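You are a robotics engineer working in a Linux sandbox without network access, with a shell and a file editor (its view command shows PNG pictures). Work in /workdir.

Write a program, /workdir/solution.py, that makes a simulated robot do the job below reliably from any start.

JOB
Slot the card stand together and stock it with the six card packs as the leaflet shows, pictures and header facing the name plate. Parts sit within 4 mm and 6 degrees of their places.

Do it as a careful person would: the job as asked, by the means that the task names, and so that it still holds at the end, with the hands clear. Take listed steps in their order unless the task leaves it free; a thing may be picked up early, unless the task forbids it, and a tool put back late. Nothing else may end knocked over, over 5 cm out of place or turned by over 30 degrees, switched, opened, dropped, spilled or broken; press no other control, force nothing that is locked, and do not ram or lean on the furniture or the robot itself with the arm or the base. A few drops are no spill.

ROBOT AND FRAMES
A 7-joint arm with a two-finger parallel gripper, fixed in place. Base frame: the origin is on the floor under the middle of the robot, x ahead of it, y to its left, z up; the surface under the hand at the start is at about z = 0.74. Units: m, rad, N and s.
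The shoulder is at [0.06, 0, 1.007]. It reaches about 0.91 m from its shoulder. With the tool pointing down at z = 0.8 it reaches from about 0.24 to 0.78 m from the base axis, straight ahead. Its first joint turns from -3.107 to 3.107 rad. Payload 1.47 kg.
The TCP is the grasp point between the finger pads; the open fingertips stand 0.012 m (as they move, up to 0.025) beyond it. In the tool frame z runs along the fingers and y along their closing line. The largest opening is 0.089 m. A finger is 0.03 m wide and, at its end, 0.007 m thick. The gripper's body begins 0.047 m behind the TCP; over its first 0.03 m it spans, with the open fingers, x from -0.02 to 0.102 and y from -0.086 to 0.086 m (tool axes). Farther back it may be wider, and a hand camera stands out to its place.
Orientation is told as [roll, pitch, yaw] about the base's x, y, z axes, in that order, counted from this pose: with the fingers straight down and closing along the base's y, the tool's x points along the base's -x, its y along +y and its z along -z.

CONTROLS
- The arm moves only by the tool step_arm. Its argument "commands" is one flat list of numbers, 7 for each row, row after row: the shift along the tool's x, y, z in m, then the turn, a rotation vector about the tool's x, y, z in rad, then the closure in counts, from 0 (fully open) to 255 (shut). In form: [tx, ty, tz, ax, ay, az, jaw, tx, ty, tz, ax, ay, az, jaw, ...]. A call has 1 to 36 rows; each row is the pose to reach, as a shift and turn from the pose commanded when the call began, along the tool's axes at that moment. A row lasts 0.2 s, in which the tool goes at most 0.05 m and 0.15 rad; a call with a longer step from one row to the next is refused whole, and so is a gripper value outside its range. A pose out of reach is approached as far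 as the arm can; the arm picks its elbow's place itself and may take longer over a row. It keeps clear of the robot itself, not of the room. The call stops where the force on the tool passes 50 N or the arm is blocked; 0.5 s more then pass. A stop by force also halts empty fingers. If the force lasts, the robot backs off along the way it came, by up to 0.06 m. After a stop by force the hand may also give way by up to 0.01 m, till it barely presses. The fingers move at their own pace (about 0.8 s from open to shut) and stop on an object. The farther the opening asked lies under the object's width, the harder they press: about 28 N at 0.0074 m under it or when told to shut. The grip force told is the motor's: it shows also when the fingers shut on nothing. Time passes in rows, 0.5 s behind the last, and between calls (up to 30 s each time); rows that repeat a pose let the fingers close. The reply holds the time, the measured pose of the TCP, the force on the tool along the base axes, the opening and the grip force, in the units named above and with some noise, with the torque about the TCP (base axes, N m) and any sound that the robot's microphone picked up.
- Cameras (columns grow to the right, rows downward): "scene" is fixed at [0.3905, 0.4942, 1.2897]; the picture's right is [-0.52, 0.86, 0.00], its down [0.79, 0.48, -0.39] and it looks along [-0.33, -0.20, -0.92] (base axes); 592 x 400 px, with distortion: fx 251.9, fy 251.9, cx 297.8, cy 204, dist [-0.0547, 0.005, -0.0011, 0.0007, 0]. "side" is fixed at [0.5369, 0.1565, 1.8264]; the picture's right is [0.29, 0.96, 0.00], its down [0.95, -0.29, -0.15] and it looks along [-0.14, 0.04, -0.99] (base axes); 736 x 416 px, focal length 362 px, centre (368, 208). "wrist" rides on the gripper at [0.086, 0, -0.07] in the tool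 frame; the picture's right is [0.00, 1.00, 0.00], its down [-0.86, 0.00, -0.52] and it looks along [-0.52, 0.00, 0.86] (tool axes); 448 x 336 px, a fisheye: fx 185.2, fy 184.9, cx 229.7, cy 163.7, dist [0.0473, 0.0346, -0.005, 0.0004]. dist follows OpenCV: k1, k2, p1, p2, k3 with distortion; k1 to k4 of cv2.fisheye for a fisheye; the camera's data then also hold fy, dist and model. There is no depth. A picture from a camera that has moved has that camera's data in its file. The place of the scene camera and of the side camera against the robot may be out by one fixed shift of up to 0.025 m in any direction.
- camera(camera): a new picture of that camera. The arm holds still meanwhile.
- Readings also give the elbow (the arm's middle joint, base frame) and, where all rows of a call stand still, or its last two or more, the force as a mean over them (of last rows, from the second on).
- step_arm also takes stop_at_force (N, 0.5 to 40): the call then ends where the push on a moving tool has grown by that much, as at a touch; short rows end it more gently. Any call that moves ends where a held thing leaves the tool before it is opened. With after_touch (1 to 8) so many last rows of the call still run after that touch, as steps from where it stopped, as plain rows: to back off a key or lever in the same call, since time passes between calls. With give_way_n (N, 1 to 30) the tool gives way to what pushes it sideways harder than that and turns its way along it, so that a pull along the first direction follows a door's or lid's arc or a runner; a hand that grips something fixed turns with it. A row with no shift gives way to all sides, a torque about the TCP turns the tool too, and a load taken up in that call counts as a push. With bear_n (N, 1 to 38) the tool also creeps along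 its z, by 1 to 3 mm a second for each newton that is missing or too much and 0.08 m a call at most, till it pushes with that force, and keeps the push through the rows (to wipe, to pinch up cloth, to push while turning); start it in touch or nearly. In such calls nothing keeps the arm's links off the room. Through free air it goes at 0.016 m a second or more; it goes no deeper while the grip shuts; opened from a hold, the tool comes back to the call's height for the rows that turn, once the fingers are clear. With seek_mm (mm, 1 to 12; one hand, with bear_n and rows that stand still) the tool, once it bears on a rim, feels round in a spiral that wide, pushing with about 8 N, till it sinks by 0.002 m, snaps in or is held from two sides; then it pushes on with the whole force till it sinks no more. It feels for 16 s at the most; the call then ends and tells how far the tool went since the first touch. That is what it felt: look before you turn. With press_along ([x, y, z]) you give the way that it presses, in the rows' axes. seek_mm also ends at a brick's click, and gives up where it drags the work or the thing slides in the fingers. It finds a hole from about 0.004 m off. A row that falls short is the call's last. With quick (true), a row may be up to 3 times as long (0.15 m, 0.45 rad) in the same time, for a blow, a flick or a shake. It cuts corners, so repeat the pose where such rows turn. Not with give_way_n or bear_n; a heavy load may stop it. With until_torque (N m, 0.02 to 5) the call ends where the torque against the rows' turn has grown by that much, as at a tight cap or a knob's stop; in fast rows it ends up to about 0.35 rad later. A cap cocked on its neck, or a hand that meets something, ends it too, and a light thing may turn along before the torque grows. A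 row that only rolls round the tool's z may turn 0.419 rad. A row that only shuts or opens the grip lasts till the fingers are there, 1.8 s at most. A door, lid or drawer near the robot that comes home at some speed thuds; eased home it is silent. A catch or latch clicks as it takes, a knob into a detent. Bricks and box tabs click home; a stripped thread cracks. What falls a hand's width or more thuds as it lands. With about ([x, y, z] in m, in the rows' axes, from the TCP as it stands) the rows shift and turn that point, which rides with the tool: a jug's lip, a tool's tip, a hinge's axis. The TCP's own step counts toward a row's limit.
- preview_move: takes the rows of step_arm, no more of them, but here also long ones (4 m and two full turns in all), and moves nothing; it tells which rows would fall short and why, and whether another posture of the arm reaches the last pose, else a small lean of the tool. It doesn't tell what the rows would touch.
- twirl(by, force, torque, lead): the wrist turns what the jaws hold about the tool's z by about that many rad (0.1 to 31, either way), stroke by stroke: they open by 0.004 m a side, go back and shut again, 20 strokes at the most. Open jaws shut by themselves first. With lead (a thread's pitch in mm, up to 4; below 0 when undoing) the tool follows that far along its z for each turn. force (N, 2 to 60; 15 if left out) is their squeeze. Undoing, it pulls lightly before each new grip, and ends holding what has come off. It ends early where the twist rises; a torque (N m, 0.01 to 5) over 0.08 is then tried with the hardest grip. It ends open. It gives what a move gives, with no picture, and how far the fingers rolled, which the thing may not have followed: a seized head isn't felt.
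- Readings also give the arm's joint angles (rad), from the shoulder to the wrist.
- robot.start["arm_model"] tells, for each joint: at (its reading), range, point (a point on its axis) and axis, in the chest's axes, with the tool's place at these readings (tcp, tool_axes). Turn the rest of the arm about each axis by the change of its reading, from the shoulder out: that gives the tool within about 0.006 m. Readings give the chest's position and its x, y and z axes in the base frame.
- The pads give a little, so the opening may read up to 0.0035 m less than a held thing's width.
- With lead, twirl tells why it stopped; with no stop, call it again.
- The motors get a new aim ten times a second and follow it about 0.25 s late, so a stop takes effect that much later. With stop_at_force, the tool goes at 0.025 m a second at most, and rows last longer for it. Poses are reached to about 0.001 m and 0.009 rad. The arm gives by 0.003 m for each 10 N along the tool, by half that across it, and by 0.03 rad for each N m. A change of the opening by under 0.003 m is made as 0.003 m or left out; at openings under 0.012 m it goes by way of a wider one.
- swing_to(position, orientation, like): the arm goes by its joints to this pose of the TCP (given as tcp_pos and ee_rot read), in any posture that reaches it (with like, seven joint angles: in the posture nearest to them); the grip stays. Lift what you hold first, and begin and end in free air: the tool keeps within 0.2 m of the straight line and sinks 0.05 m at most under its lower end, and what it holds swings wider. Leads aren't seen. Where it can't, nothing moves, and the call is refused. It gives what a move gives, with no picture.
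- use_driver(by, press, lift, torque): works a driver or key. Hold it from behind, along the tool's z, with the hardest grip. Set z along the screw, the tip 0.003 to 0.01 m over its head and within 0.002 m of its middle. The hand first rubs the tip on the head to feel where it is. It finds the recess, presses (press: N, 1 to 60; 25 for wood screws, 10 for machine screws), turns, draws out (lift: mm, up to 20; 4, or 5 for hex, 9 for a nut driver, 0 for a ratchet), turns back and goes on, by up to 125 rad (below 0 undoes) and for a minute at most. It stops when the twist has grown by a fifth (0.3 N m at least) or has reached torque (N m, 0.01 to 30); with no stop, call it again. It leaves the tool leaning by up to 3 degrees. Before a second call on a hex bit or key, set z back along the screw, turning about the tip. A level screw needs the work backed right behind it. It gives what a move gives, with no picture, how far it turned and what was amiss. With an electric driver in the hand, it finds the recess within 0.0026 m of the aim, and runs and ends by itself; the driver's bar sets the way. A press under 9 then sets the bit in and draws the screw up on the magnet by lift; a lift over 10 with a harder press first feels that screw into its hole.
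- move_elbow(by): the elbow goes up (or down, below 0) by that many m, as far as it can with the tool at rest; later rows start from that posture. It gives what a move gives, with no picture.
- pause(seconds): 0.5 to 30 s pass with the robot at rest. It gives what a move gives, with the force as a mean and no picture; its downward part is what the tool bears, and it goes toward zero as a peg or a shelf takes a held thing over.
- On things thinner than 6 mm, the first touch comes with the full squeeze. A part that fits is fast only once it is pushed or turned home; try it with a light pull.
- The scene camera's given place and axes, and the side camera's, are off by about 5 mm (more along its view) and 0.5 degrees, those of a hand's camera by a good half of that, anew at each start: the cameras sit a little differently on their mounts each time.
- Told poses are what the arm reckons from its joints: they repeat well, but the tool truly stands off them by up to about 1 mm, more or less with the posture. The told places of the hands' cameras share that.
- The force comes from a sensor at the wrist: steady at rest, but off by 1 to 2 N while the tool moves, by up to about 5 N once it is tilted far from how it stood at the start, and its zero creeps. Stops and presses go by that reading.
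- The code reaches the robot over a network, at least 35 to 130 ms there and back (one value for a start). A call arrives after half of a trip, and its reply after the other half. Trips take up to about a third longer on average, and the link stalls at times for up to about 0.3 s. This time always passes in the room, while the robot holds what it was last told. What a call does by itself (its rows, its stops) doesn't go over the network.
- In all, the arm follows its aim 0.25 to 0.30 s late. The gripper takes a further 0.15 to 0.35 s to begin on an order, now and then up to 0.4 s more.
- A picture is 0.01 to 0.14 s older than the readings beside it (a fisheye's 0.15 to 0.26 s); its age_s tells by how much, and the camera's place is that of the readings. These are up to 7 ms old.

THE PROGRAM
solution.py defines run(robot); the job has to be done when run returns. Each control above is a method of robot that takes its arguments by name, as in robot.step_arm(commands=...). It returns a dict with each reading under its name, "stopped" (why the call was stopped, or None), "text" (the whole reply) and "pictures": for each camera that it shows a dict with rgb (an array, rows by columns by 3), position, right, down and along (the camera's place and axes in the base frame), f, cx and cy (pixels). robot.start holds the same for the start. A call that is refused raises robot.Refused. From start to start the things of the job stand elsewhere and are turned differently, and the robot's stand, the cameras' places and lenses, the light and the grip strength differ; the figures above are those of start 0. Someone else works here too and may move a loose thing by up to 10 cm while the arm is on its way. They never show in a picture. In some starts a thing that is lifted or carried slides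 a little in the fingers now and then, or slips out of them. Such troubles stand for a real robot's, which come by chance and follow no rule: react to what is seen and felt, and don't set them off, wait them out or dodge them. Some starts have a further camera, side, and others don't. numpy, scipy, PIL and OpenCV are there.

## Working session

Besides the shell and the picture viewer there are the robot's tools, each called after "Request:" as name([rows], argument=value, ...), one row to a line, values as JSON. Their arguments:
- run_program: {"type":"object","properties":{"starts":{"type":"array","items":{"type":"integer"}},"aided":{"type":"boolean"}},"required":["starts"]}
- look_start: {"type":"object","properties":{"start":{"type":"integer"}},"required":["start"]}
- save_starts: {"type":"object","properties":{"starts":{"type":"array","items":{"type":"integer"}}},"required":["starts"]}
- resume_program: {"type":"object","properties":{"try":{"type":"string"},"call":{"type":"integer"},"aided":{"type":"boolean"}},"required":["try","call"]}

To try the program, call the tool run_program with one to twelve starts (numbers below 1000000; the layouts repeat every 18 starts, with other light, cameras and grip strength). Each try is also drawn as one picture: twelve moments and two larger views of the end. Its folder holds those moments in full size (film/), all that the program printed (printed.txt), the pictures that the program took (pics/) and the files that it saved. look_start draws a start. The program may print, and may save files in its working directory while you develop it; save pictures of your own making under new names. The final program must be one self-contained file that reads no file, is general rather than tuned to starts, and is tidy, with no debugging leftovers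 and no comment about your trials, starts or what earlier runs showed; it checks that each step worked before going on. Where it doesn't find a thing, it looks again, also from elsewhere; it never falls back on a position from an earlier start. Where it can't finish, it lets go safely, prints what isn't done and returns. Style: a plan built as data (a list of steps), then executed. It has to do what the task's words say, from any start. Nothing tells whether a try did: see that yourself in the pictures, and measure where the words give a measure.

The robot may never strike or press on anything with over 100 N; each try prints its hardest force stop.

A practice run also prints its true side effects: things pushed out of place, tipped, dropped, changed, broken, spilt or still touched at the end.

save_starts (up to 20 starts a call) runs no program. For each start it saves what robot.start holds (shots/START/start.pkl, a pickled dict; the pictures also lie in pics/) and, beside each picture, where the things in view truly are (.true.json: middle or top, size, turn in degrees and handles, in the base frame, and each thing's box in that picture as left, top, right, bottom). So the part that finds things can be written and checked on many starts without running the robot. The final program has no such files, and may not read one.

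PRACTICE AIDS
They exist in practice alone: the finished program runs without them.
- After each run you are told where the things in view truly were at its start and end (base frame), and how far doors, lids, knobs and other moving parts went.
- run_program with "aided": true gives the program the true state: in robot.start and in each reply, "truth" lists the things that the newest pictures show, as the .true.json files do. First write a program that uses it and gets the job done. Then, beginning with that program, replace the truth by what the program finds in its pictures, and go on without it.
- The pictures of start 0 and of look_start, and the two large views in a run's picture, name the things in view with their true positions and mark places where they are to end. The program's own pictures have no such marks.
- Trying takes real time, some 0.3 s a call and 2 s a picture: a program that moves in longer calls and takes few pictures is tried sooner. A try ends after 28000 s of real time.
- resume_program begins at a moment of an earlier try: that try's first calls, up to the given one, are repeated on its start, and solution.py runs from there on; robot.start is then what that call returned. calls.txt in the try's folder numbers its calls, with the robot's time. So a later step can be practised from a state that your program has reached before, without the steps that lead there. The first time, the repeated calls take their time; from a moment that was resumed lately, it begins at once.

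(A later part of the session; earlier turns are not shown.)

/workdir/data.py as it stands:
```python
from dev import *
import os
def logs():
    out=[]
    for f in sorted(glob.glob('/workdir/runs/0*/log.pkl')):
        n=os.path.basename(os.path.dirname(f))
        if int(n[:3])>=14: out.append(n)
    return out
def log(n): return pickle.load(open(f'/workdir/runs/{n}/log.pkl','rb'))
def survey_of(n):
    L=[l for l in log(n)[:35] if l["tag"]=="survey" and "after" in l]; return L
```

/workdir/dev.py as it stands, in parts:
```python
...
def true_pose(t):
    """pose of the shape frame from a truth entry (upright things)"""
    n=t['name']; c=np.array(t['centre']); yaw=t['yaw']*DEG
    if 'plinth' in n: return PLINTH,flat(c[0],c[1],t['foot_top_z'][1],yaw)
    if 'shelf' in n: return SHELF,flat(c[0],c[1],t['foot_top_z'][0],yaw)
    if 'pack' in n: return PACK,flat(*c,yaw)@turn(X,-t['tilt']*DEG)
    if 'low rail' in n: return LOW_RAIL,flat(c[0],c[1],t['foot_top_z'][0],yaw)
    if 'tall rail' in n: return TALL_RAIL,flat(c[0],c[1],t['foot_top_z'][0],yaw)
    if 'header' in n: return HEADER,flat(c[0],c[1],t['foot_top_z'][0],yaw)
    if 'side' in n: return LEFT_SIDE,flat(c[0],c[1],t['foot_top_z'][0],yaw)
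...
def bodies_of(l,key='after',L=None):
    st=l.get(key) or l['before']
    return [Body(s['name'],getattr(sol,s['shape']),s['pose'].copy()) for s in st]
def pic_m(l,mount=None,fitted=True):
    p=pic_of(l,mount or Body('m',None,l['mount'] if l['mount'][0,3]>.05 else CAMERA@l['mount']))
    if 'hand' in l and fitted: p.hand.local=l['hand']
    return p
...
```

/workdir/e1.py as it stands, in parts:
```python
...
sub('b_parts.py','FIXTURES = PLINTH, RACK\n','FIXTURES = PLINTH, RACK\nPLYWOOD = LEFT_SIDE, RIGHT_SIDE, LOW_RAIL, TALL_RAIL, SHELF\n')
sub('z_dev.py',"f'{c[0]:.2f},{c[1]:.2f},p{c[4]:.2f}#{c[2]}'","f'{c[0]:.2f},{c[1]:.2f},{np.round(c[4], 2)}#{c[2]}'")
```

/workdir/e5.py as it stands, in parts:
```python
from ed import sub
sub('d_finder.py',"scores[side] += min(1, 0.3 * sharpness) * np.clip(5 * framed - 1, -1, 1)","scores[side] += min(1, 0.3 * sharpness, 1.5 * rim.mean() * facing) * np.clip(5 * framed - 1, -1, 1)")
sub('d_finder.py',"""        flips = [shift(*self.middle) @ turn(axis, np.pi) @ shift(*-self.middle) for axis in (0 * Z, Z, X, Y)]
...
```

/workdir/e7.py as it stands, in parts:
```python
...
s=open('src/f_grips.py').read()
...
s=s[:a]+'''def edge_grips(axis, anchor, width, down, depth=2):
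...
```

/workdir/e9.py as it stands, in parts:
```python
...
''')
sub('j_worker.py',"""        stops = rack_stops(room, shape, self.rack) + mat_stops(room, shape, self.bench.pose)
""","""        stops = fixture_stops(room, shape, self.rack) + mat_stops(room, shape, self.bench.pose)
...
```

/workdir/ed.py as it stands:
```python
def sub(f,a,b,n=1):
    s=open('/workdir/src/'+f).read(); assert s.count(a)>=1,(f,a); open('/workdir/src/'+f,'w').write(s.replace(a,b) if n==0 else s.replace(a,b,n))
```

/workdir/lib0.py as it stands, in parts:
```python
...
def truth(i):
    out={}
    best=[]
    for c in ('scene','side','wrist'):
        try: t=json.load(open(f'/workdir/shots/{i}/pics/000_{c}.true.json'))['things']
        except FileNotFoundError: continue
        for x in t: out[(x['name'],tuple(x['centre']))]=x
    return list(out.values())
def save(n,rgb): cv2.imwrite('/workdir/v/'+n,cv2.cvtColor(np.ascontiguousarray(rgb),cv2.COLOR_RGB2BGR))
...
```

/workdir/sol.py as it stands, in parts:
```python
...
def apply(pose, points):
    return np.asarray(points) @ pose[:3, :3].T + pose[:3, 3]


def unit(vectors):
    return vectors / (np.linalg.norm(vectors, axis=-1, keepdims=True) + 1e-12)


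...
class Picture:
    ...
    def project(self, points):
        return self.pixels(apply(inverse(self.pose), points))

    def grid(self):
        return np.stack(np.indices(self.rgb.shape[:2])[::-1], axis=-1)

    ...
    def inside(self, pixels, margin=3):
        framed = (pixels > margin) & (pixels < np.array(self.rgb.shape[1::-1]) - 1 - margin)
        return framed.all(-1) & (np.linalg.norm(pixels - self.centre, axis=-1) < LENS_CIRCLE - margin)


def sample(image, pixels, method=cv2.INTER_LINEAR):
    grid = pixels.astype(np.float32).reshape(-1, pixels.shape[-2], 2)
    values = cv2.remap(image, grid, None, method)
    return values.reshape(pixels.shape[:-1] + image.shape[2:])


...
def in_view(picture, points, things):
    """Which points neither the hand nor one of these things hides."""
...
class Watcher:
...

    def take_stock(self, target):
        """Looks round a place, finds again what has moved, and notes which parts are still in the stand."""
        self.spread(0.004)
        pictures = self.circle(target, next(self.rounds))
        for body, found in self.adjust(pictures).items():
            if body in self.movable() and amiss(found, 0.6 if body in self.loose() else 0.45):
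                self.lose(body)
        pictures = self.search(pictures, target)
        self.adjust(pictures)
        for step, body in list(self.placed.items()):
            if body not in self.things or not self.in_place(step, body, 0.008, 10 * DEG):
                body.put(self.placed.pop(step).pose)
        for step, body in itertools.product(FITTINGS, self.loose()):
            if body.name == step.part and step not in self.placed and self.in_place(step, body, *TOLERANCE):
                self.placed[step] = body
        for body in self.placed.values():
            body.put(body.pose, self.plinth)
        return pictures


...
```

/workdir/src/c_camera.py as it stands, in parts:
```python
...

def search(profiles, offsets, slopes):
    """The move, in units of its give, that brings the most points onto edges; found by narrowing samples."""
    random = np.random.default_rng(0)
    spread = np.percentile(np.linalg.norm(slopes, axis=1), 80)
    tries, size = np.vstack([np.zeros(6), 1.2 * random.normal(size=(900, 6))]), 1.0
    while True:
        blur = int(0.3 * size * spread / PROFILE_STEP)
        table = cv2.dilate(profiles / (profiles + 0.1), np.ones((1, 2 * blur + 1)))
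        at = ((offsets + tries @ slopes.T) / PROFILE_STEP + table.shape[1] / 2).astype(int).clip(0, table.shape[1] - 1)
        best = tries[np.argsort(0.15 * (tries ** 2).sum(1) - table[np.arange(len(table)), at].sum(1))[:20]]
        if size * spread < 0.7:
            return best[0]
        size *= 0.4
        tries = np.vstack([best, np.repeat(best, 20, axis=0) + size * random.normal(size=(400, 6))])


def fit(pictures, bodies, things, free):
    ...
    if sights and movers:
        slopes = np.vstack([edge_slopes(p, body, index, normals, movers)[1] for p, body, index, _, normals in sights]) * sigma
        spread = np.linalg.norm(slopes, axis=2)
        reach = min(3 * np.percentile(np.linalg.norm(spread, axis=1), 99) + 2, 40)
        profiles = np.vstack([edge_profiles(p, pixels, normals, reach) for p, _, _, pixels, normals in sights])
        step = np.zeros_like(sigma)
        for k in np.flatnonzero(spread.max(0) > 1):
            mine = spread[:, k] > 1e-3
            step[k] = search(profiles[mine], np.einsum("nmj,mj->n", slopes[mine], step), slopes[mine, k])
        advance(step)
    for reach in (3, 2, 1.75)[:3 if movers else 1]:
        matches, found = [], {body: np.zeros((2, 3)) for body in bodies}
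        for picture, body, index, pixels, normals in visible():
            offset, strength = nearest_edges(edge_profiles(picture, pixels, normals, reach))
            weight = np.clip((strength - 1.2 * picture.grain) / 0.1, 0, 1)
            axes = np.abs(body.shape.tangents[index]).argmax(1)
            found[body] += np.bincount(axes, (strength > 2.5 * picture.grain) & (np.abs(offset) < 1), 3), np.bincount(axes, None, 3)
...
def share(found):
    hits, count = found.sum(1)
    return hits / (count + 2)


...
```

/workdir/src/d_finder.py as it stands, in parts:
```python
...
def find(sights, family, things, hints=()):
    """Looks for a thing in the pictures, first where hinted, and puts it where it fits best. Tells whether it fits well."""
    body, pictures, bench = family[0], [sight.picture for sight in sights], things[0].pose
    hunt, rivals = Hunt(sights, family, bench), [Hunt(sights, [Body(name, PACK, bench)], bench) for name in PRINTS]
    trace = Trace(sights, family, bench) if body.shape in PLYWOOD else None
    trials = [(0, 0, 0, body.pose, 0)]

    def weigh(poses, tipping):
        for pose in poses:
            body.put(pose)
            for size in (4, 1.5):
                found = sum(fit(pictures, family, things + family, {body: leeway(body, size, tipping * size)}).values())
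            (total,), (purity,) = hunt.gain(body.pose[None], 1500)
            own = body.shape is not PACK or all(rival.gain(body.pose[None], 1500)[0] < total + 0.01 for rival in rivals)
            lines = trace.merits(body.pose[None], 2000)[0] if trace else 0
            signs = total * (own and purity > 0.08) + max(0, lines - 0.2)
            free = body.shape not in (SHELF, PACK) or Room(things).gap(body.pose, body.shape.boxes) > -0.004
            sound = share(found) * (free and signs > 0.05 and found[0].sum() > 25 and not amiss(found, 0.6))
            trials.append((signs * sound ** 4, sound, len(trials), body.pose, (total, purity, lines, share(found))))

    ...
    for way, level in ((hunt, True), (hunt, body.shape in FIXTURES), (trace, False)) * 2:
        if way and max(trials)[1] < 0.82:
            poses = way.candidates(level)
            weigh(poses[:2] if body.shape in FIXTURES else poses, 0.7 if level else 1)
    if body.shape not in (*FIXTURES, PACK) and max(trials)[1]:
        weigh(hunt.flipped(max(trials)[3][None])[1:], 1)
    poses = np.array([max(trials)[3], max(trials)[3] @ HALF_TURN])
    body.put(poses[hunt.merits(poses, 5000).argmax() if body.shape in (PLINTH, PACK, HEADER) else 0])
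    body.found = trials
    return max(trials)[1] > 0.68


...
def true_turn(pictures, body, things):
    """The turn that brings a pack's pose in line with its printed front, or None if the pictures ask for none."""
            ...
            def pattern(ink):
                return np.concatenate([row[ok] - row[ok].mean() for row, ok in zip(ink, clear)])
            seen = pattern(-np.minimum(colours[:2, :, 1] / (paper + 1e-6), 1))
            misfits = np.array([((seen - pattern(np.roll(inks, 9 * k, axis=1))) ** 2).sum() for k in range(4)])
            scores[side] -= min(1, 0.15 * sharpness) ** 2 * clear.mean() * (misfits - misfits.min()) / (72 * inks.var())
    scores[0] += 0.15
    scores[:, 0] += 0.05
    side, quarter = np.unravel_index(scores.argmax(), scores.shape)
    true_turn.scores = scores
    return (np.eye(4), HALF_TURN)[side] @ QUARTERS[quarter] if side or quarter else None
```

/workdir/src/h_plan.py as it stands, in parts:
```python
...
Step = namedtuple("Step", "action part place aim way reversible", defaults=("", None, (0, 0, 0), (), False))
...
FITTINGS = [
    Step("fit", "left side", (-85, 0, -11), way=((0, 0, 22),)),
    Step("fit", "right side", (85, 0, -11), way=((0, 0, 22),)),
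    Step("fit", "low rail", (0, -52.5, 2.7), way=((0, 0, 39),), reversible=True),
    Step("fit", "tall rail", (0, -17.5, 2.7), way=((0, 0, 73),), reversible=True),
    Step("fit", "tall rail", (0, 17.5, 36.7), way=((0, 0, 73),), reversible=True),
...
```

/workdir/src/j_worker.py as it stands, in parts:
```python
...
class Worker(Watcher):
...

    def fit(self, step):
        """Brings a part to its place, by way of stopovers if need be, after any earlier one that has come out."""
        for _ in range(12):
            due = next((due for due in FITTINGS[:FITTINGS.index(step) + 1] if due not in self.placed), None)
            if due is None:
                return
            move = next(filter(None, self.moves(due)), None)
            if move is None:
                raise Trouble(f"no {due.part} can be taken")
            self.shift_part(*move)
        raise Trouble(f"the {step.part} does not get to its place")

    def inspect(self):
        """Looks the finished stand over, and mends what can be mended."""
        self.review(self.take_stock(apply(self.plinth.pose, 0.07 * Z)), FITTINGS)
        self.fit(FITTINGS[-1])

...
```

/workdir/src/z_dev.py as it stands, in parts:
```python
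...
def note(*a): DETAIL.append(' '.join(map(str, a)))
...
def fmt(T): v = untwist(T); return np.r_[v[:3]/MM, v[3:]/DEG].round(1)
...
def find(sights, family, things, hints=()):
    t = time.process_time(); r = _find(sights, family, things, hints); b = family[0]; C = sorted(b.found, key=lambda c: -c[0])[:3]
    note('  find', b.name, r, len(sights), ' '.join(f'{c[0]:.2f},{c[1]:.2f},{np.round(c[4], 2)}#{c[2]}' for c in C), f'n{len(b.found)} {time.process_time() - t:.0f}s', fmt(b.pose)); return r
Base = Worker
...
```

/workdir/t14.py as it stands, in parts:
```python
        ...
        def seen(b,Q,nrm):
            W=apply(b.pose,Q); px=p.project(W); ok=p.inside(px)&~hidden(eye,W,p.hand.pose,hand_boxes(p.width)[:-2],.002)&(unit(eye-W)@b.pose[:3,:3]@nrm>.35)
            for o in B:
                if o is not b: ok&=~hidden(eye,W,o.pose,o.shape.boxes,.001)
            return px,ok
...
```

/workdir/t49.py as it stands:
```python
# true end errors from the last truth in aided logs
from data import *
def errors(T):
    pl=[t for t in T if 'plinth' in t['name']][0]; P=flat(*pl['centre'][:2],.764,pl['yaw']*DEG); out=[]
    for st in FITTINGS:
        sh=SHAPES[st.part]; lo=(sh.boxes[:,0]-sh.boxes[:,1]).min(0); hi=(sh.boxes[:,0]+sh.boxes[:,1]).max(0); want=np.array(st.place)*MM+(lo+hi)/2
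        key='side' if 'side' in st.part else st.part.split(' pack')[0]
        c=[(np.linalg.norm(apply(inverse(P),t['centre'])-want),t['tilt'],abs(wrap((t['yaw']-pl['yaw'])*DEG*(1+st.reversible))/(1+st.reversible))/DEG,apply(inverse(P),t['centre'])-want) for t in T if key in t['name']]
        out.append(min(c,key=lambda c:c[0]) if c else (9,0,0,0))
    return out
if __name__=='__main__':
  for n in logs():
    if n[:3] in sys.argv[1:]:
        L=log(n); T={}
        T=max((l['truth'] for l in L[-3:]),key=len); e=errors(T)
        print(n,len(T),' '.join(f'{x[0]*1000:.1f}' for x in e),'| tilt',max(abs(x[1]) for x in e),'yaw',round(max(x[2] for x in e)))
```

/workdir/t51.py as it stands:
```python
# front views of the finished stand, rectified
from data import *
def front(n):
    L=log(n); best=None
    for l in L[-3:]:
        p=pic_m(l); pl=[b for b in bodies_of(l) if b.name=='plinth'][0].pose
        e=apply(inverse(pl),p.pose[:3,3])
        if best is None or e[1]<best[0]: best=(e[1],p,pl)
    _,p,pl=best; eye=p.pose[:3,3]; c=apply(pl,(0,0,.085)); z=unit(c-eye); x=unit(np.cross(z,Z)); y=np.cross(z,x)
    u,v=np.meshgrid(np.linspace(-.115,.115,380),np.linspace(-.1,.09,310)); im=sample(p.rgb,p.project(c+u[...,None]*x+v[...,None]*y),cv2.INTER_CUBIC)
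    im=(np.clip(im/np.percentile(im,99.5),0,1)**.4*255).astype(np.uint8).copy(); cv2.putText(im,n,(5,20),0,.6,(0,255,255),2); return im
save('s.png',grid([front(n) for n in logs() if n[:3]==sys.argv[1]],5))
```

View /workdir/start0/pics/000_side.png

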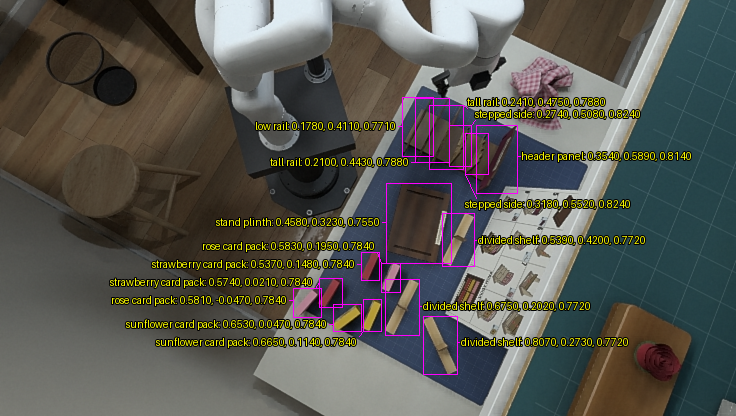

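View /workdir/v/l.png

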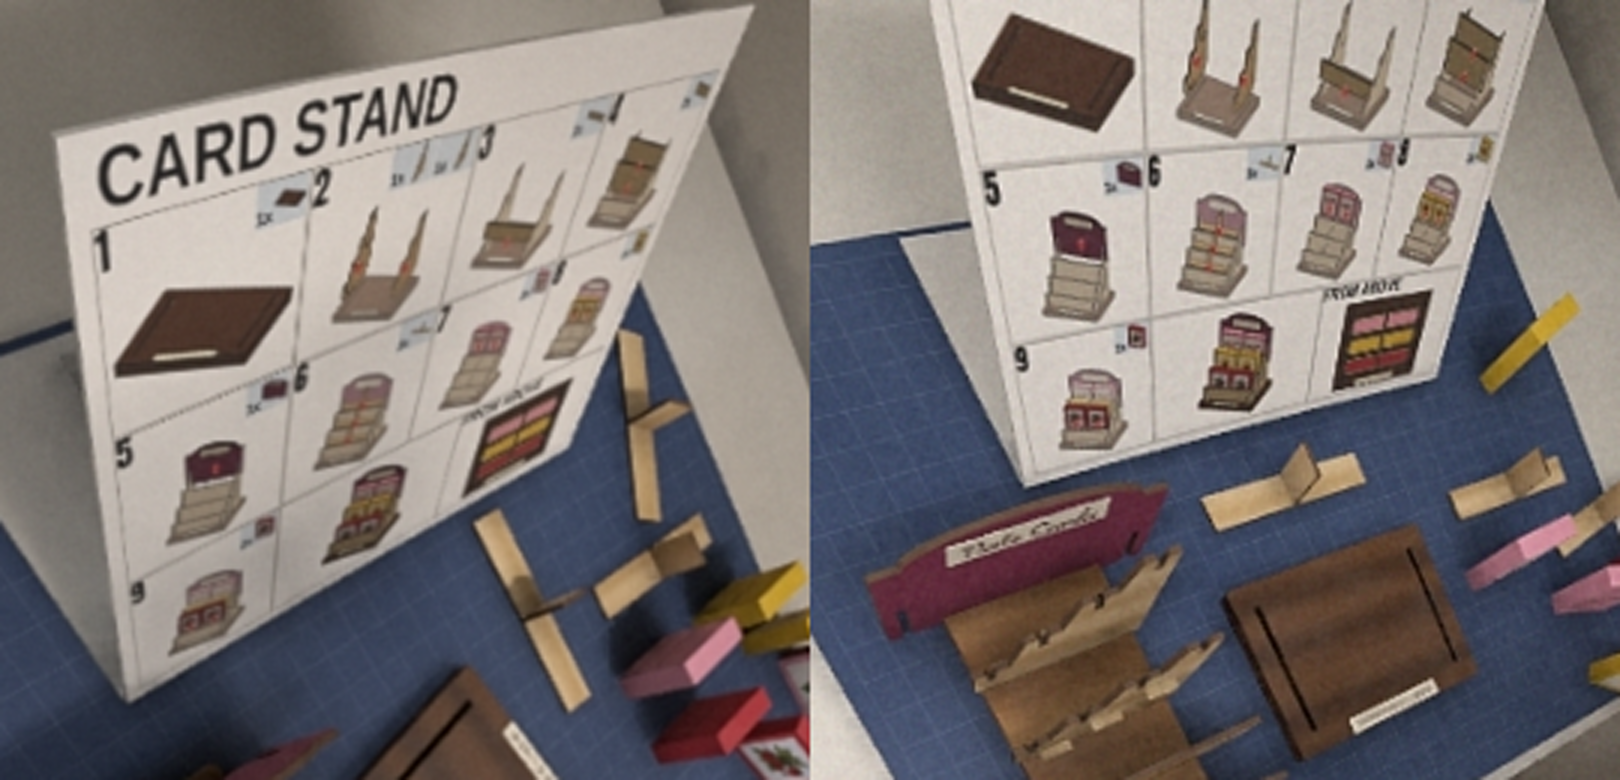

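```bash
cd /workdir && cat src/z_x.py; cat lib0.py | head -40; ls runs/002_start1 runs/002_start1/pics runs/003_start3/pics | head -70
```

```text
def run(robot):
    arm = Arm(robot)
    def rep(tag): r = arm.reading; print(tag, r['t'], np.round(r['joint angles'], 2), r['elbow'], np.round(to_polar(arm.told), 3), [x for x in r['text'].split('\n') if not any(x.startswith(y) for y in ('t:', 'tcp_pos', 'ee_rot', 'ft_force', 'mean force', 'wrist_t', 'width', 'grip_f', 'joint', 'elbow:', 'chest'))])
    def up():
        try: arm.reading = robot.move_elbow(by=0.3); rep(' up')
        except robot.Refused as e: print('refused', e)
    rep('start'); up(); up()
    for pol in ((.5,.7,1.03,0,0,2.5),(.5,.4,1.03,0,0,-2.5),(.65,.4,1.03,0,0,2.9),(.55,.8,1.03,0,0,-3.0),(.45,.8,1.03,0,0,0)):
        arm.follow(sum(arch_over(arm.aim, from_polar(pol), 1.03, arm.spin), []), .14); rep('moved'); up()
        arm.send([arm.aim]*2); rep('  still')
import pickle, json, numpy as np, cv2
def start(i): return pickle.load(open(f'/workdir/shots/{i}/start.pkl','rb'))
def truth(i):
    out={}
    best=[]
    for c in ('scene','side','wrist'):
        try: t=json.load(open(f'/workdir/shots/{i}/pics/000_{c}.true.json'))['things']
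        except FileNotFoundError: continue
        for x in t: out[(x['name'],tuple(x['centre']))]=x
    return list(out.values())
def save(n,rgb): cv2.imwrite('/workdir/v/'+n,cv2.cvtColor(np.ascontiguousarray(rgb),cv2.COLOR_RGB2BGR))
def proj(pic,P):
    M=np.array([pic['right'],pic['down'],pic['along']]); Q=(P-np.array(pic['position']))@M.T
    k=pic.get('dist',[0,0,0,0,0])
    if pic.get('model')=='fisheye':
        r=np.hypot(Q[...,0],Q[...,1])+1e-12; th=np.arctan2(r,Q[...,2]); t2=th*th
        d=th*(1+t2*(k[0]+t2*(k[1]+t2*(k[2]+t2*k[3]))))/r
        return np.stack([pic['cx']+pic['f']*d*Q[...,0],pic['cy']+pic['fy']*d*Q[...,1]],-1)
    x=Q[...,0]/Q[...,2]; y=Q[...,1]/Q[...,2]; r2=x*x+y*y; d=1+r2*(k[0]+r2*(k[1]+r2*k[4]))
    return np.stack([pic['cx']+pic['f']*(x*d+2*k[2]*x*y+k[3]*(r2+2*x*x)),pic['cy']+pic.get('fy',pic['f'])*(y*d+k[2]*(r2+2*y*y)+2*k[3]*x*y)],-1)
def rect(pic,o,ex,ey,xr,yr,s=5000,grid=True,gam=0.7):
    xs=np.arange(xr[0],xr[1],1/s); ys=np.arange(yr[1],yr[0],-1/s)
    P=np.array(o)+xs[None,:,None]*np.array(ex)+ys[:,None,None]*np.array(ey)
    uv=proj(pic,P).astype(np.float32)
    im=cv2.remap(pic['rgb'],uv[...,0],uv[...,1],cv2.INTER_CUBIC).astype(np.float32)
    im=(np.clip(im/np.percentile(im,99),0,1)**gam*255).astype(np.uint8)
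    if grid:
        for x in np.arange(np.ceil(xr[0]*100),xr[1]*100):
            c=int(round((x/100-xr[0])*s)); cv2.putText(im,'%d'%(x*10),(c-10,im.shape[0]-3),0,0.35,(0,255,0),1)
            for y in np.arange(np.ceil(yr[0]*100),yr[1]*100):
                r=int(round((yr[1]-y/100)*s)); cv2.circle(im,(c,r),1,(0,255,0),-1)
        for y in np.arange(np.ceil(yr[0]*100),yr[1]*100):
            r=int(round((yr[1]-y/100)*s)); cv2.putText(im,'%d'%(y*10),(0,r+4),0,0.35,(0,255,0),1)
    return im
runs/002_start1:
pics

runs/002_start1/pics:
000_scene.json
000_scene.png
000_side.json
000_side.png
000_wrist.json
000_wrist.png

runs/003_start3/pics:
000_scene.json
000_scene.png
000_side.json
000_side.png
000_wrist.json
000_wrist.png
005_wrist.json
005_wrist.png
```

```bash
cd /workdir && cat > t52.py <<'E'
from data import *
C=[]
for n in logs():
    if n[:3] not in ('020','021','024'): continue
    for i,l in enumerate(log(n)):
        if 'hand' not in l: continue
        B=bodies_of(l); lf=B[1].pose; eye=(l['hand']@l['mount']); c=apply(lf,(.13,.05,0)); d=np.linalg.norm(eye[:3,3]-c); f=unit(eye[:3,3]-c)@lf[:3,2]
        if d<.33 and f>.5 and unit(c-eye[:3,3])@eye[:3,2]>.6:
            p=pic_m(l); pts=apply(lf,[(x,y,0) for x in np.linspace(.085,.175,6) for y in np.linspace(.015,.08,5)])
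            if (p.inside(p.project(pts),10)&in_view(p,pts,B[2:])).all(): 
                u,v=np.meshgrid(np.arange(.07,.19,.0002),np.arange(.095,0,-.0002)); im=sample(p.rgb,p.project(apply(lf,np.stack([u,v,0*u],-1))),cv2.INTER_CUBIC)
                C.append((d/f**.5,n,i,im))
C.sort(key=lambda c:c[0]); print(len(C),[c[:3] for c in C[:9]]); pickle.dump(C[:40],open('above.pkl','wb'))
save('s.png',grid([(np.clip(c[3]/np.percentile(c[3],99),0,1)**.4*255).astype(np.uint8) for c in C[:6]],3))
E
python3 t52.py
```

```text
79 [(np.float64(0.19503294251368694), '020_start8', 48), (np.float64(0.19852338914487497), '020_start8', 49), (np.float64(0.201204134202221), '024_start40', 76), (np.float64(0.20238503425562687), '021_start23', 68), (np.float64(0.2083200902946778), '020_start4', 50), (np.float64(0.20894326557566098), '020_start8', 79), (np.float64(0.21245228733970098), '021_start21', 59), (np.float64(0.21439521057758018), '024_start54', 64), (np.float64(0.21469069940339697), '020_start4', 51)]
```

View /workdir/v/s.png

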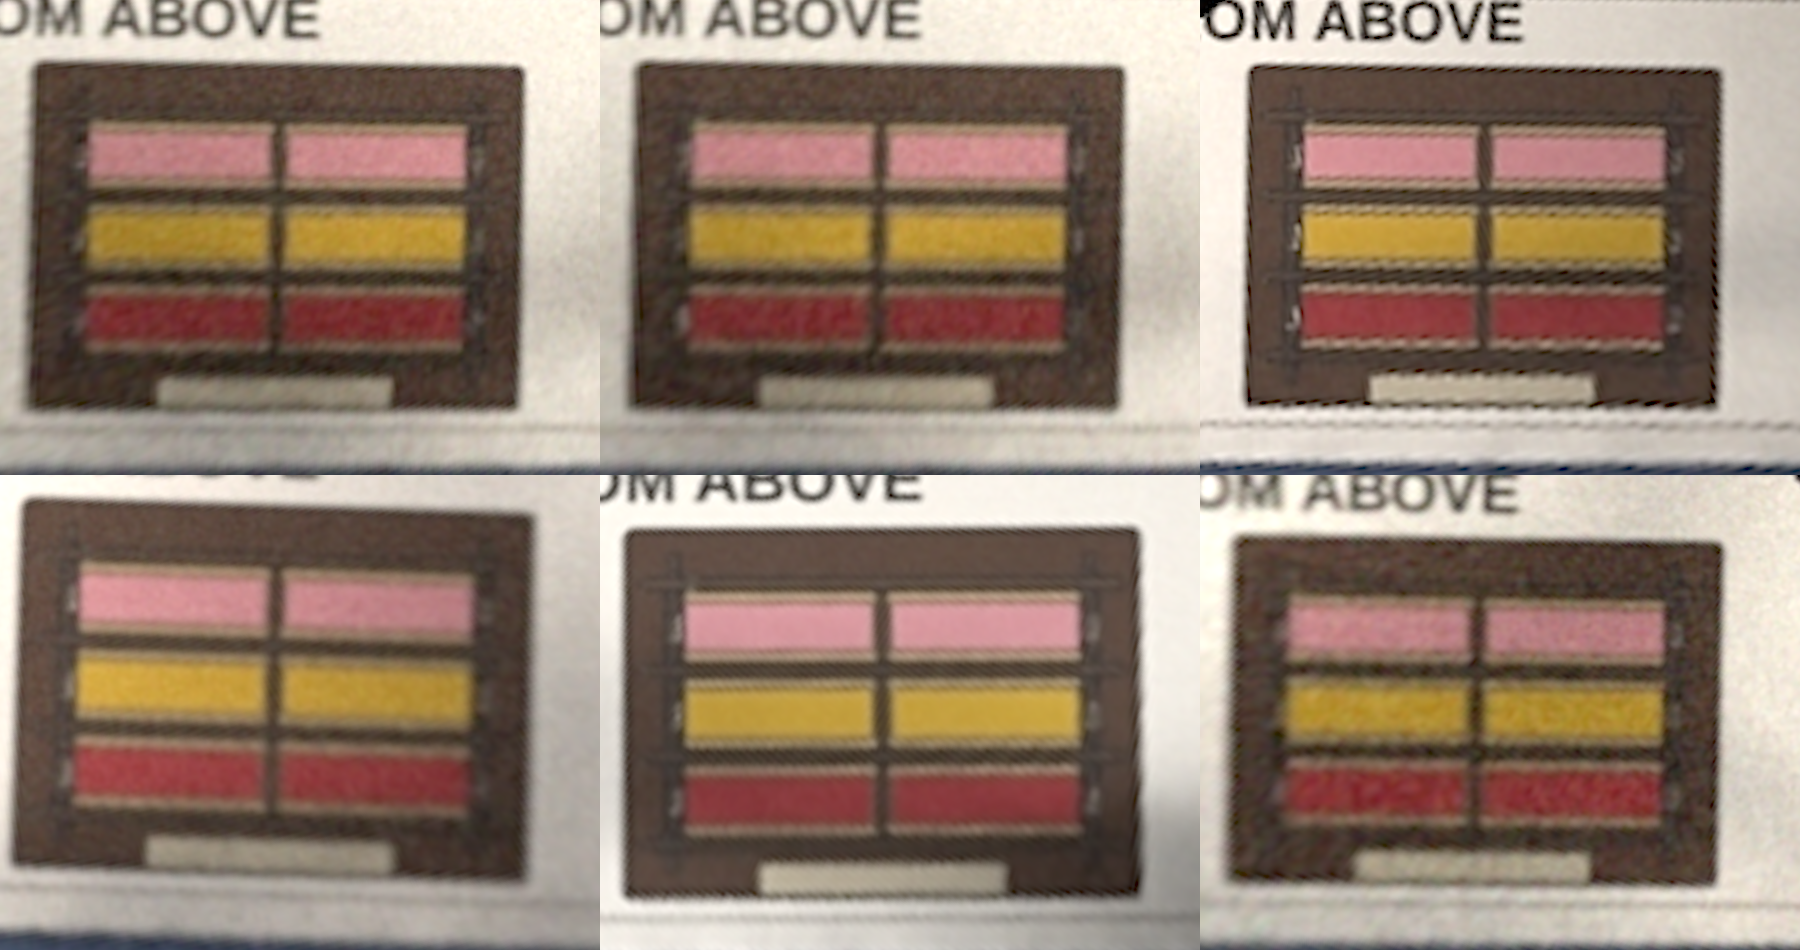

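```bash
cd /workdir; grep -B7 -A8 "swung" runs/024_start45/detail.txt | cut -c1-170; echo; grep -B9 -A22 "review shelf" runs/024_start44/detail.txt | cut -c1-200
```

```text
18 t137 put right side 0.96/157 d[-0.4 -0.1 1.1 -0.1 -0.1 -0.3] hand[-1.5 -0.5 0.8] 
move low rail final w5 lean 1>0
19 t146 take low rail 0.97/136 d[0.1 -0.2 -0.0 0.2 0.0 0.1] hand[0.6 -1.5 1.6] 
  feel False -1.1 -0.2 -0.1 -0.3 0.1 0.1 | -0.2 0.3 0.3
20 t151 take low rail 0.95/111 d[1.2 -0.2 -0.5 0.1 0.0 -0.3] hand[0.9 -2.1 1.3] rack:0.43
  feel False -0.7 0.0 0.2 -0.3 0.1 0.1 | 0.2 0.0 0.0
21 t167 measure_load low rail 0.74/111 d[0.7 0.0 -0.9 -0.0 0.1 0.0] hand[-0.5 -0.0 0.2] 
** swung low rail -0.2 0.2 -11.7 -0.9 -2.3 0.4
  feel True -0.1 -0.5 -3.5 -0.0 0.0 -0.2 | -0.3 -0.1 0.7
22 t175 put low rail 0.98/136 d[-0.1 -0.2 -0.9 0.1 -0.2 0.3] hand[-0.2 0.1 0.4] 
move tall rail final w5 lean 0>0
23 t186 take tall rail 0.92/137 d[-0.1 -0.0 -0.1 -0.0 0.1 -0.1] hand[-0.2 -1.2 1.1] 
  feel False -0.1 0.5 0.7 -0.2 -0.2 0.1 | 0.0 -0.1 0.1
24 t190 take tall rail 0.97/113 d[1.2 0.1 -0.5 -0.1 0.2 -0.0] hand[0.4 -1.5 1.3] 
  feel False -0.2 0.2 0.3 -0.4 0.2 0.2 | 0.0 -0.2 -0.2
25 t199 measure_load tall rail 0.94/113 d[-0.0 0.0 -0.6 -0.0 0.0 -0.1] hand[-0.6 -0.5 0.6] 

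  feel False -0.5 0.2 -0.5 0.1 0.1 0.0 | -0.1 0.3 -0.2
38 t288 measure_load shelf 0.98/229 d[0.1 -1.0 1.1 -0.4 0.0 0.0] hand[-1.6 0.5 -0.0] 
  feel False -0.1 -0.5 -0.0 0.2 -0.1 -0.2 | -0.3 0.2 0.1
39 t291 measure_load shelf 0.94/229 d[0.1 -0.2 0.1 -0.3 0.0 0.0] hand[-1.6 0.8 0.1] 
  feel False -0.4 0.0 -0.7 0.2 0.3 -0.1 | 0.4 0.1 -0.1
  feel True -1.8 -0.6 -5.0 0.1 0.2 -0.2 | -0.3 0.2 0.8
40 t300 put shelf 0.43/61 d[0.1 -0.5 -1.4 -0.1 0.3 -0.1] hand[-1.2 0.3 -0.4] 
adjust 3 #44 -2.1 -0.3 -3.2 -0.2 -0.1 -0.1 rack:0.99 low :0.98 tall:0.96 tall:0.90 left:0.85 righ:0.87 head:0.96 plin:0.95 stra:0.00 stra:0.00 sunf:0.98 sunf:0.87 rose:0.96 rose:0.96 shel:0.82 shel:0.
adjust 3 #44 -2.1 -0.3 -3.2 -0.2 -0.1 -0.1 rack:0.99 low :0.98 tall:0.96 tall:0.91 left:0.85 righ:0.89 head:0.96 plin:0.95 stra:0.00 stra:0.00 sunf:0.98 sunf:0.87 rose:0.96 rose:0.96 shel:0.90 shel:0.
** review shelf redo []
move shelf final w4 lean 0>0
44 t321 take shelf 0.98/100 d[-0.5 -0.5 0.1 0.0 -0.0 0.2] hand[-0.1 -0.1 1.0] 
  feel False -0.4 0.1 0.4 0.3 0.0 0.1 | 0.1 0.1 0.0
45 t325 take shelf 0.93/138 d[-0.1 0.5 0.1 0.3 0.1 0.0] hand[-0.3 -0.2 1.0] 
  feel False -0.1 0.1 -0.3 -0.1 -0.4 0.1 | -0.3 0.5 -0.2
46 t332 measure_load shelf 0.93/158 d[-0.0 0.3 0.3 0.3 0.0 -0.1] hand[-0.9 -0.2 0.2] shelf:0.00
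  feel False -0.7 0.1 -0.5 0.0 0.2 -0.1 | 0.0 0.4 0.1
47 t335 measure_load shelf 0.96/175 d[-0.1 -0.2 -0.1 0.3 -0.0 0.0] hand[-0.4 -0.1 0.8] 
  feel False 0.3 0.0 -0.4 -0.1 -0.1 -0.1 | 0.0 0.3 0.1
  feel True 0.2 -0.4 -7.6 -0.1 -0.1 -0.1 | -0.1 0.0 0.7
48 t343 put shelf 0.82/78 d[-0.8 -0.4 0.9 -0.3 -0.2 0.2] hand[-0.4 -0.1 0.4] 
** move shelf aside w29 lean 35>35
49 t357 take shelf 0.48/161 d[-0.7 -4.2 -0.0 0.0 0.0 -0.7] hand[-0.6 2.7 -0.0] 
** lose shelf
** t357 #50 TROUBLE the shelf is not where it was None z0.832
   at ['attempt', 'fit', 'shift_part', 'shift_part', 'take', 'confirm']
  feel False -0.2 0.5 -0.3 -0.1 0.0 0.0 | -0.4 0.3 0.2
adjust 3 #53 -2.1 -0.3 -3.2 -0.2 -0.1 -0.1 rack:0.97 low :0.97 tall:0.92 tall:0.85 left:0.73 righ:0.75 head:0.96 plin:0.90 stra:0.96 stra:0.98 sunf:0.98 sunf:0.99 rose:0.98 rose:0.96 shel:0.88 shel:0.
  find shelf True 3 1.35,0.98,[0.76 0.7  0.91 0.98]#11 1.35,0.98,[0.76 0.7  0.91 0.98]#6 1.35,0.98,[0.76 0.7  0.91 0.98]#5 n14 1s [ 798.6   94.1  746.6    0.1    0.5 -149. ]
adjust 3 #53 -2.1 -0.3 -3.2 -0.2 -0.1 -0.1 rack:0.97 low :0.96 tall:0.92 tall:0.89 left:0.73 righ:0.75 head:0.96 plin:0.90 stra:0.95 stra:0.99 sunf:0.98 sunf:0.99 rose:0.98 rose:0.95 shel:0.88 shel:0.
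move shelf final w4 lean 25>25
53 t387 take shelf 0.99/240 d[-0.4 0.4 0.1 -0.0 -0.1 -0.0] hand[-1.3 1.0 0.8] 
```

```bash
cd /workdir && cat > t53.py <<'E'
# things that moved by themselves between pictures (truth), in aided logs
from data import *
for n in logs():
    if n[:3] not in ('020','021','024'): continue
    L=log(n); seen=[(t['name'],tuple(t['centre'])) for t in truth(int(n.split('start')[1])%18)]
    for i,l in enumerate(L):
        for t in l['truth'] or []:
            if not any(m==t['name'] and np.linalg.norm(np.subtract(c,t['centre']))<.012 for m,c in seen):
                seen.append((t['name'],tuple(t['centre'])))
                if t['foot_top_z'][0]<.7535 and not any(b['held'] for k in range(max(0,i-2),i+1) for b in L[k]['before']) and l['tag']!='take_stock': print(n,i,l['tag'],l.get('name'),t['name'],t['centre'],t['yaw'])
E
python3 t53.py
```

```text
(no output)
```

```bash
cd /workdir && grep -B8 -A7 "not where it was" runs/024_start40/detail.txt | cut -c1-190; python3 - <<'E'
from data import *
for n,r in (('024_start40',range(44,54)),('024_start44',range(46,53))):
    L=log(n)
    for i in r: print(n,i,L[i]['tag'],[(t['centre'],t['yaw']) for t in L[i]['truth'] if 'shelf' in t['name'] and t['centre'][0]>.7], fmt(L[i].get('hand',np.eye(4)))[:3])
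E
grep -l "not where it was" runs/0*/detail.txt
```

```text
  feel False 0.4 -0.1 0.2 -0.2 0.1 0.0 | 0.0 -0.2 0.3
48 t345 measure_load shelf 0.96/212 d[0.1 0.3 0.0 0.3 0.1 -0.0] hand[-1.6 -0.1 1.5] 
  feel False 0.3 0.3 -0.9 0.1 -0.1 -0.1 | 1.5 -0.5 0.2
  feel True -1.9 -0.7 -7.4 0.1 -0.2 -0.1 | 0.0 -0.3 0.6
49 t353 put shelf 0.70/25 d[-0.2 -0.1 0.2 0.1 0.1 0.3] hand[-0.9 0.1 1.3] 
** move shelf aside w29 lean 35>35
50 t369 take shelf 0.84/147 d[-2.1 0.1 -0.1 0.0 -0.1 0.0] hand[1.5 0.0 0.1] 
** lose shelf
** t369 #51 TROUBLE the shelf is not where it was None z0.833
   at ['attempt', 'fit', 'shift_part', 'shift_part', 'take', 'confirm']
  feel False -0.5 0.2 -0.1 -0.2 0.2 0.2 | 0.3 0.0 0.3
adjust 3 #54 1.9 0.0 -7.1 -0.1 0.1 0.1 rack:0.75 low :0.98 tall:0.85 tall:0.83 left:0.76 righ:0.78 head:0.95 plin:0.95 stra:0.97 stra:0.94 sunf:0.97 sunf:0.98 rose:0.98 rose:0.98 shel:0.86 s
  find shelf True 3 1.08,0.96,[0.68 0.74 0.77 0.96]#1 1.06,0.96,[0.66 0.73 0.77 0.96]#5 0.00,0.00,0#0 n8 0s [880.8 161.  746.3   0.4  -0.2  16.7]
adjust 3 #54 1.9 0.0 -7.1 -0.1 0.1 0.1 rack:0.75 low :0.97 tall:0.85 tall:0.83 left:0.76 righ:0.76 head:0.95 plin:0.95 stra:0.97 stra:0.94 sunf:0.97 sunf:0.99 rose:0.98 rose:0.98 shel:0.86 s
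** move shelf aside w29 lean 35>35
54 t407 take shelf 0.92/160 d[-1.2 -0.0 0.0 -0.0 -0.2 -0.0] hand[0.4 -0.0 0.4] 
024_start40 44 take_stock [([0.766, 0.125, 0.772], -45.0), ([0.881, 0.161, 0.772], 17.0)] [706.91 128.79 989.93]
024_start40 45 take [([0.766, 0.125, 0.772], -45.0), ([0.881, 0.161, 0.772], 17.0)] [745.69 104.95 858.2 ]
024_start40 46 take [([0.766, 0.125, 0.772], -45.0), ([0.881, 0.161, 0.772], 17.0)] [753.4  112.03 815.24]
024_start40 47 measure_load [([0.881, 0.161, 0.772], 17.0)] [509.99 255.45 943.09]
024_start40 48 measure_load [([0.881, 0.161, 0.772], 17.0)] [511.91 254.39 915.21]
024_start40 49 put [([0.881, 0.161, 0.772], 17.0)] [518.23 249.64 916.75]
024_start40 50 take [([0.881, 0.161, 0.772], 17.0)] [854.88 152.63 833.42]
024_start40 51 take_stock [([0.881, 0.161, 0.772], 17.0)] [738.61 146.83 959.99]
024_start40 52 take_stock [([0.881, 0.161, 0.772], 17.0)] [687.05 125.71 959.86]
024_start40 53 take_stock [([0.881, 0.161, 0.772], 17.0)] [702.91 117.07 959.46]
024_start44 46 measure_load [([0.861, 0.091, 0.772], -148.0)] [463.76 141.05 941.95]
024_start44 47 measure_load [([0.861, 0.091, 0.772], -148.0)] [463.66 142.28 915.77]
024_start44 48 put [([0.861, 0.091, 0.772], -148.0)] [461.32 143.5  918.79]
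024_start44 49 take [([0.797, 0.094, 0.772], -149.0)] [840.59  72.25 831.96]
024_start44 50 take_stock [([0.797, 0.094, 0.772], -149.0)] [749.04  96.02 961.08]
024_start44 51 take_stock [([0.797, 0.094, 0.772], -149.0)] [696.25  77.16 959.72]
024_start44 52 take_stock [([0.797, 0.094, 0.772], -149.0)] [711.03  67.29 959.87]
runs/017_start10/detail.txt
runs/020_start17/detail.txt
runs/022_start42/detail.txt
runs/024_start40/detail.txt
runs/024_start44/detail.txt
```

```bash
cd /workdir && cat > e.py <<'E'
from ed import sub
sub('d_finder.py','trials = [(0, 0, 0, body.pose, 0)]','trials = [(0, 0, 0, body.pose)]')
sub('d_finder.py',', body.pose, (total, purity, lines, share(found))))',', body.pose))')
sub('d_finder.py','    body.found = trials\n','')
sub('d_finder.py','    true_turn.scores = scores\n','')
sub('c_camera.py','def search(profiles','def best_move(profiles')
sub('c_camera.py','step[k] = search(','step[k] = best_move(')
sub('h_plan.py','Step("fit"','Step("install"',0)
sub('j_worker.py','def fit(self, step)','def install(self, step)')
sub('j_worker.py','self.fit(FITTINGS[-1])','self.install(FITTINGS[-1])')
sub('z_dev.py','''b = family[0]; C = sorted(b.found, key=lambda c: -c[0])[:3]
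    note('  find', b.name, r, len(sights), ' '.join(f'{c[0]:.2f},{c[1]:.2f},{np.round(c[4], 2)}#{c[2]}' for c in C), f'n{len(b.found)} {time.process_time() - t:.0f}s', fmt(b.pose)); return r''',
'''b = family[0]; v = sum(fit([s.picture for s in sights], family, things + family, {}).values())
    note('  find', b.name, r, len(sights), f'{share(v):.2f}/{v[1].sum():.0f} {time.process_time() - t:.0f}s', fmt(b.pose)); return r''')
E
python3 e.py; ./build.sh; awk 'length>120{print FILENAME":"FNR": "length}' src/[a-y]_*.py | wc -l; awk 'length>120{print FILENAME":"FNR": "$0}' src/[a-y]_*.py | sed 's/^src\///'; python3 -m pyflakes solution.py 2>&1 | head; python3 -c "import scipy,numpy,cv2;print(scipy.__version__,numpy.__version__,cv2.__version__)"
```

```text
39
a_geometry.py:138:             rows += [[(a + b) / 2 + unit(b - a) * k * EDGE_SPACING, unit(b - a), *faces] for k in range(-half, half + 1)]
b_parts.py:52:         forearm, outward = (unit(wrist) * np.cos(a) + np.cross(sideways, unit(wrist)) * np.sin(a) for a in (bend, bend + 0.22))
b_parts.py:110: SHAPES = {"left side": LEFT_SIDE, "right side": RIGHT_SIDE, "low rail": LOW_RAIL, "tall rail": TALL_RAIL, "header": HEADER,
b_parts.py:111:           "shelf": SHELF, "rose pack": PACK, "sunflower pack": PACK, "strawberry pack": PACK, "plinth": PLINTH, "rack": RACK}
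c_camera.py:162:     Gives, for each body, how many of its edge points were found and how many should show, for the edges along each axis.
c_camera.py:178:         slopes = np.vstack([edge_slopes(p, body, index, normals, movers)[1] for p, body, index, _, normals in sights]) * sigma
c_camera.py:193:             found[body] += np.bincount(axes, (strength > 2.5 * picture.grain) & (np.abs(offset) < 1), 3), np.bincount(axes, None, 3)
d_finder.py:85:         rows.append(np.column_stack([apply(seat, points), normals @ seat[:3, :3].T, hue_numbers(body.name, points), ranks])[bare])
d_finder.py:152:         edges = telling & ridge & (strength > 0.03 + 2 * np.median(strength[telling])) & (self.hues[0].reshape(size) < 0.7)
d_finder.py:170:         """How much of the pictures the thing would explain in each pose, and what part that is of all that would show."""
d_finder.py:225:         """The best of these poses on the bench, leaving out those that fill the same space as a better or a tried one."""
d_finder.py:234:             if fresh and apply(inverse(self.bench) @ pose, self.middle)[0] > SPACE[0, 0] and len(kept) < len(self.tried) + keep:
d_finder.py:272:             facing = np.minimum(*(np.einsum("npj,npj->np", local, shape.normals[chosen, k] @ turned) for k in (0, 1))) < 0
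d_finder.py:331:     """Looks for a thing in the pictures, first where hinted, and puts it where it fits best. Tells whether it fits well."""
e_room.py:17:         mine, theirs = np.nonzero(np.linalg.norm(outside, axis=2) - np.linalg.norm(boxes[:, 1], axis=1)[:, None] < enough)
e_room.py:47:     return flat(SHOULDER[0], 0, height, bearing) @ shift(radius) @ turn((lean_x, lean_y, 0), 1) @ turn(Z, spin + np.pi) @ DOWN
f_grips.py:48:         found.append((frame(np.array([across, side * closing, along]).T, tips) @ shift(z=-fingertip(width * MM)), width * MM, 5))
f_grips.py:105:         self.guess = np.max([strain(tools) for tools in (self.tools, shift(*way[0]) @ self.tools, self.tools @ shift(z=-0.045))], axis=0)
f_grips.py:120:         for pose in [tool, *(tool @ shift(z=-back) for back in (0.012, 0.025, 0.045)), *(shift(*w) @ tool for w in self.way)]:
f_grips.py:172:         seats = [flat(x, 0, 0, yaw * DEG) @ rest for x in (-0.03, 0.03) for yaw in range(0, 360, 20) for rest in RESTS[shape]]
g_arm.py:56:         if self.holding and ("left the tool" in (stopped or "") or self.width < max(self.holding - 0.002, self.holding / 2)):
h_plan.py:16:     *(Step("install", "shelf", (0, y, z), (0, 0.8, 0), ((0, -5, 70), (0, -5, 44), (0, 0, 42)), True) for _, y, z in TIERS),
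i_eyes.py:12: VIEWS = (((0.15, -0.22, 0.36), (0.17, -0.18)), ((0.38, -0.25, 0.34), (0.33, -0.15)), ((0.43, -0.02, 0.34), (0.33, -0.07)),
i_eyes.py:13:          ((0.15, 0.04, 0.34), (0.22, -0.03)), ((-0.12, 0.0, 0.36), (-0.12, -0.06)), ((-0.31, -0.19, 0.36), (-0.24, -0.14)))
i_eyes.py:98:         return self.views((apply(self.bench.pose, eye), apply(self.bench.pose, (*target, 0)), spins) for eye, target in VIEWS)
i_eyes.py:119:         """Fits the mat, the leaflet and the camera's mount together, from several guesses of how deep the camera sits."""
i_eyes.py:125:                 found = fit(pictures, self.things, self.things, {bench: give(size, size, yaw=size / 6), self.mount: MOUNTING,
i_eyes.py:156:         return any(np.less(apart(self.place(step) @ flip @ middle, body.pose @ middle), (distance, angle)).all() for flip in flips)
i_eyes.py:186:                 body.put(max((body.pose @ quarter for quarter in QUARTERS), key=lambda pose: pose[:3, 2] @ before[:3, 2]))
i_eyes.py:190:         """Locates what is missing. While something is not found, looks round the targets and then over the whole bench."""
i_eyes.py:205:         self.missing = [[self.rack, *(Body(name, SHAPES[name], slot, self.rack) for name, slot in RACK_SLOTS)], [self.plinth]]
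i_eyes.py:211:         self.missing = [[Body(step.part, SHAPES[step.part], np.eye(4))] for step in FITTINGS[::-1] if SHAPES[step.part] not in STANCES]
j_worker.py:53:         grip, goal = plan_grip(start, self.goals(step, later), lambda: self.stops(later, body.shape, *keep_off), direct=False)
j_worker.py:60:         """The moves that would bring a step nearer, best first: a part, a grip, where to put it, and the step if that does it."""
j_worker.py:75:             if other.shape in GRIPS and other not in (body, *self.placed.values()) and apart(body.pose, other.pose)[0] < 0.25:
j_worker.py:115:         if not max(0.0015, width - 0.0052) < arm.width < width + 0.002 or amiss(self.measure({body: self.slack(0, 0.4)})[1][body], 0.5):
j_worker.py:123:         """How far the held part may be off in the fingers, when it may have slid down by so many mm and swung by so many degrees."""
j_worker.py:126:         return give(*(0.8 - 0.3 * closing + slide * down + (swing - 0.4) * (1 - closing)), *(0.4 + (swing - 0.4) * (0.3 + 0.7 * closing)))
j_worker.py:129:         """Measures the held part against the stand. It is taken to have swung only if that fits the picture clearly better."""
python3.13: No module named pyflakes
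1.16.1 2.3.5 4.12.0
```

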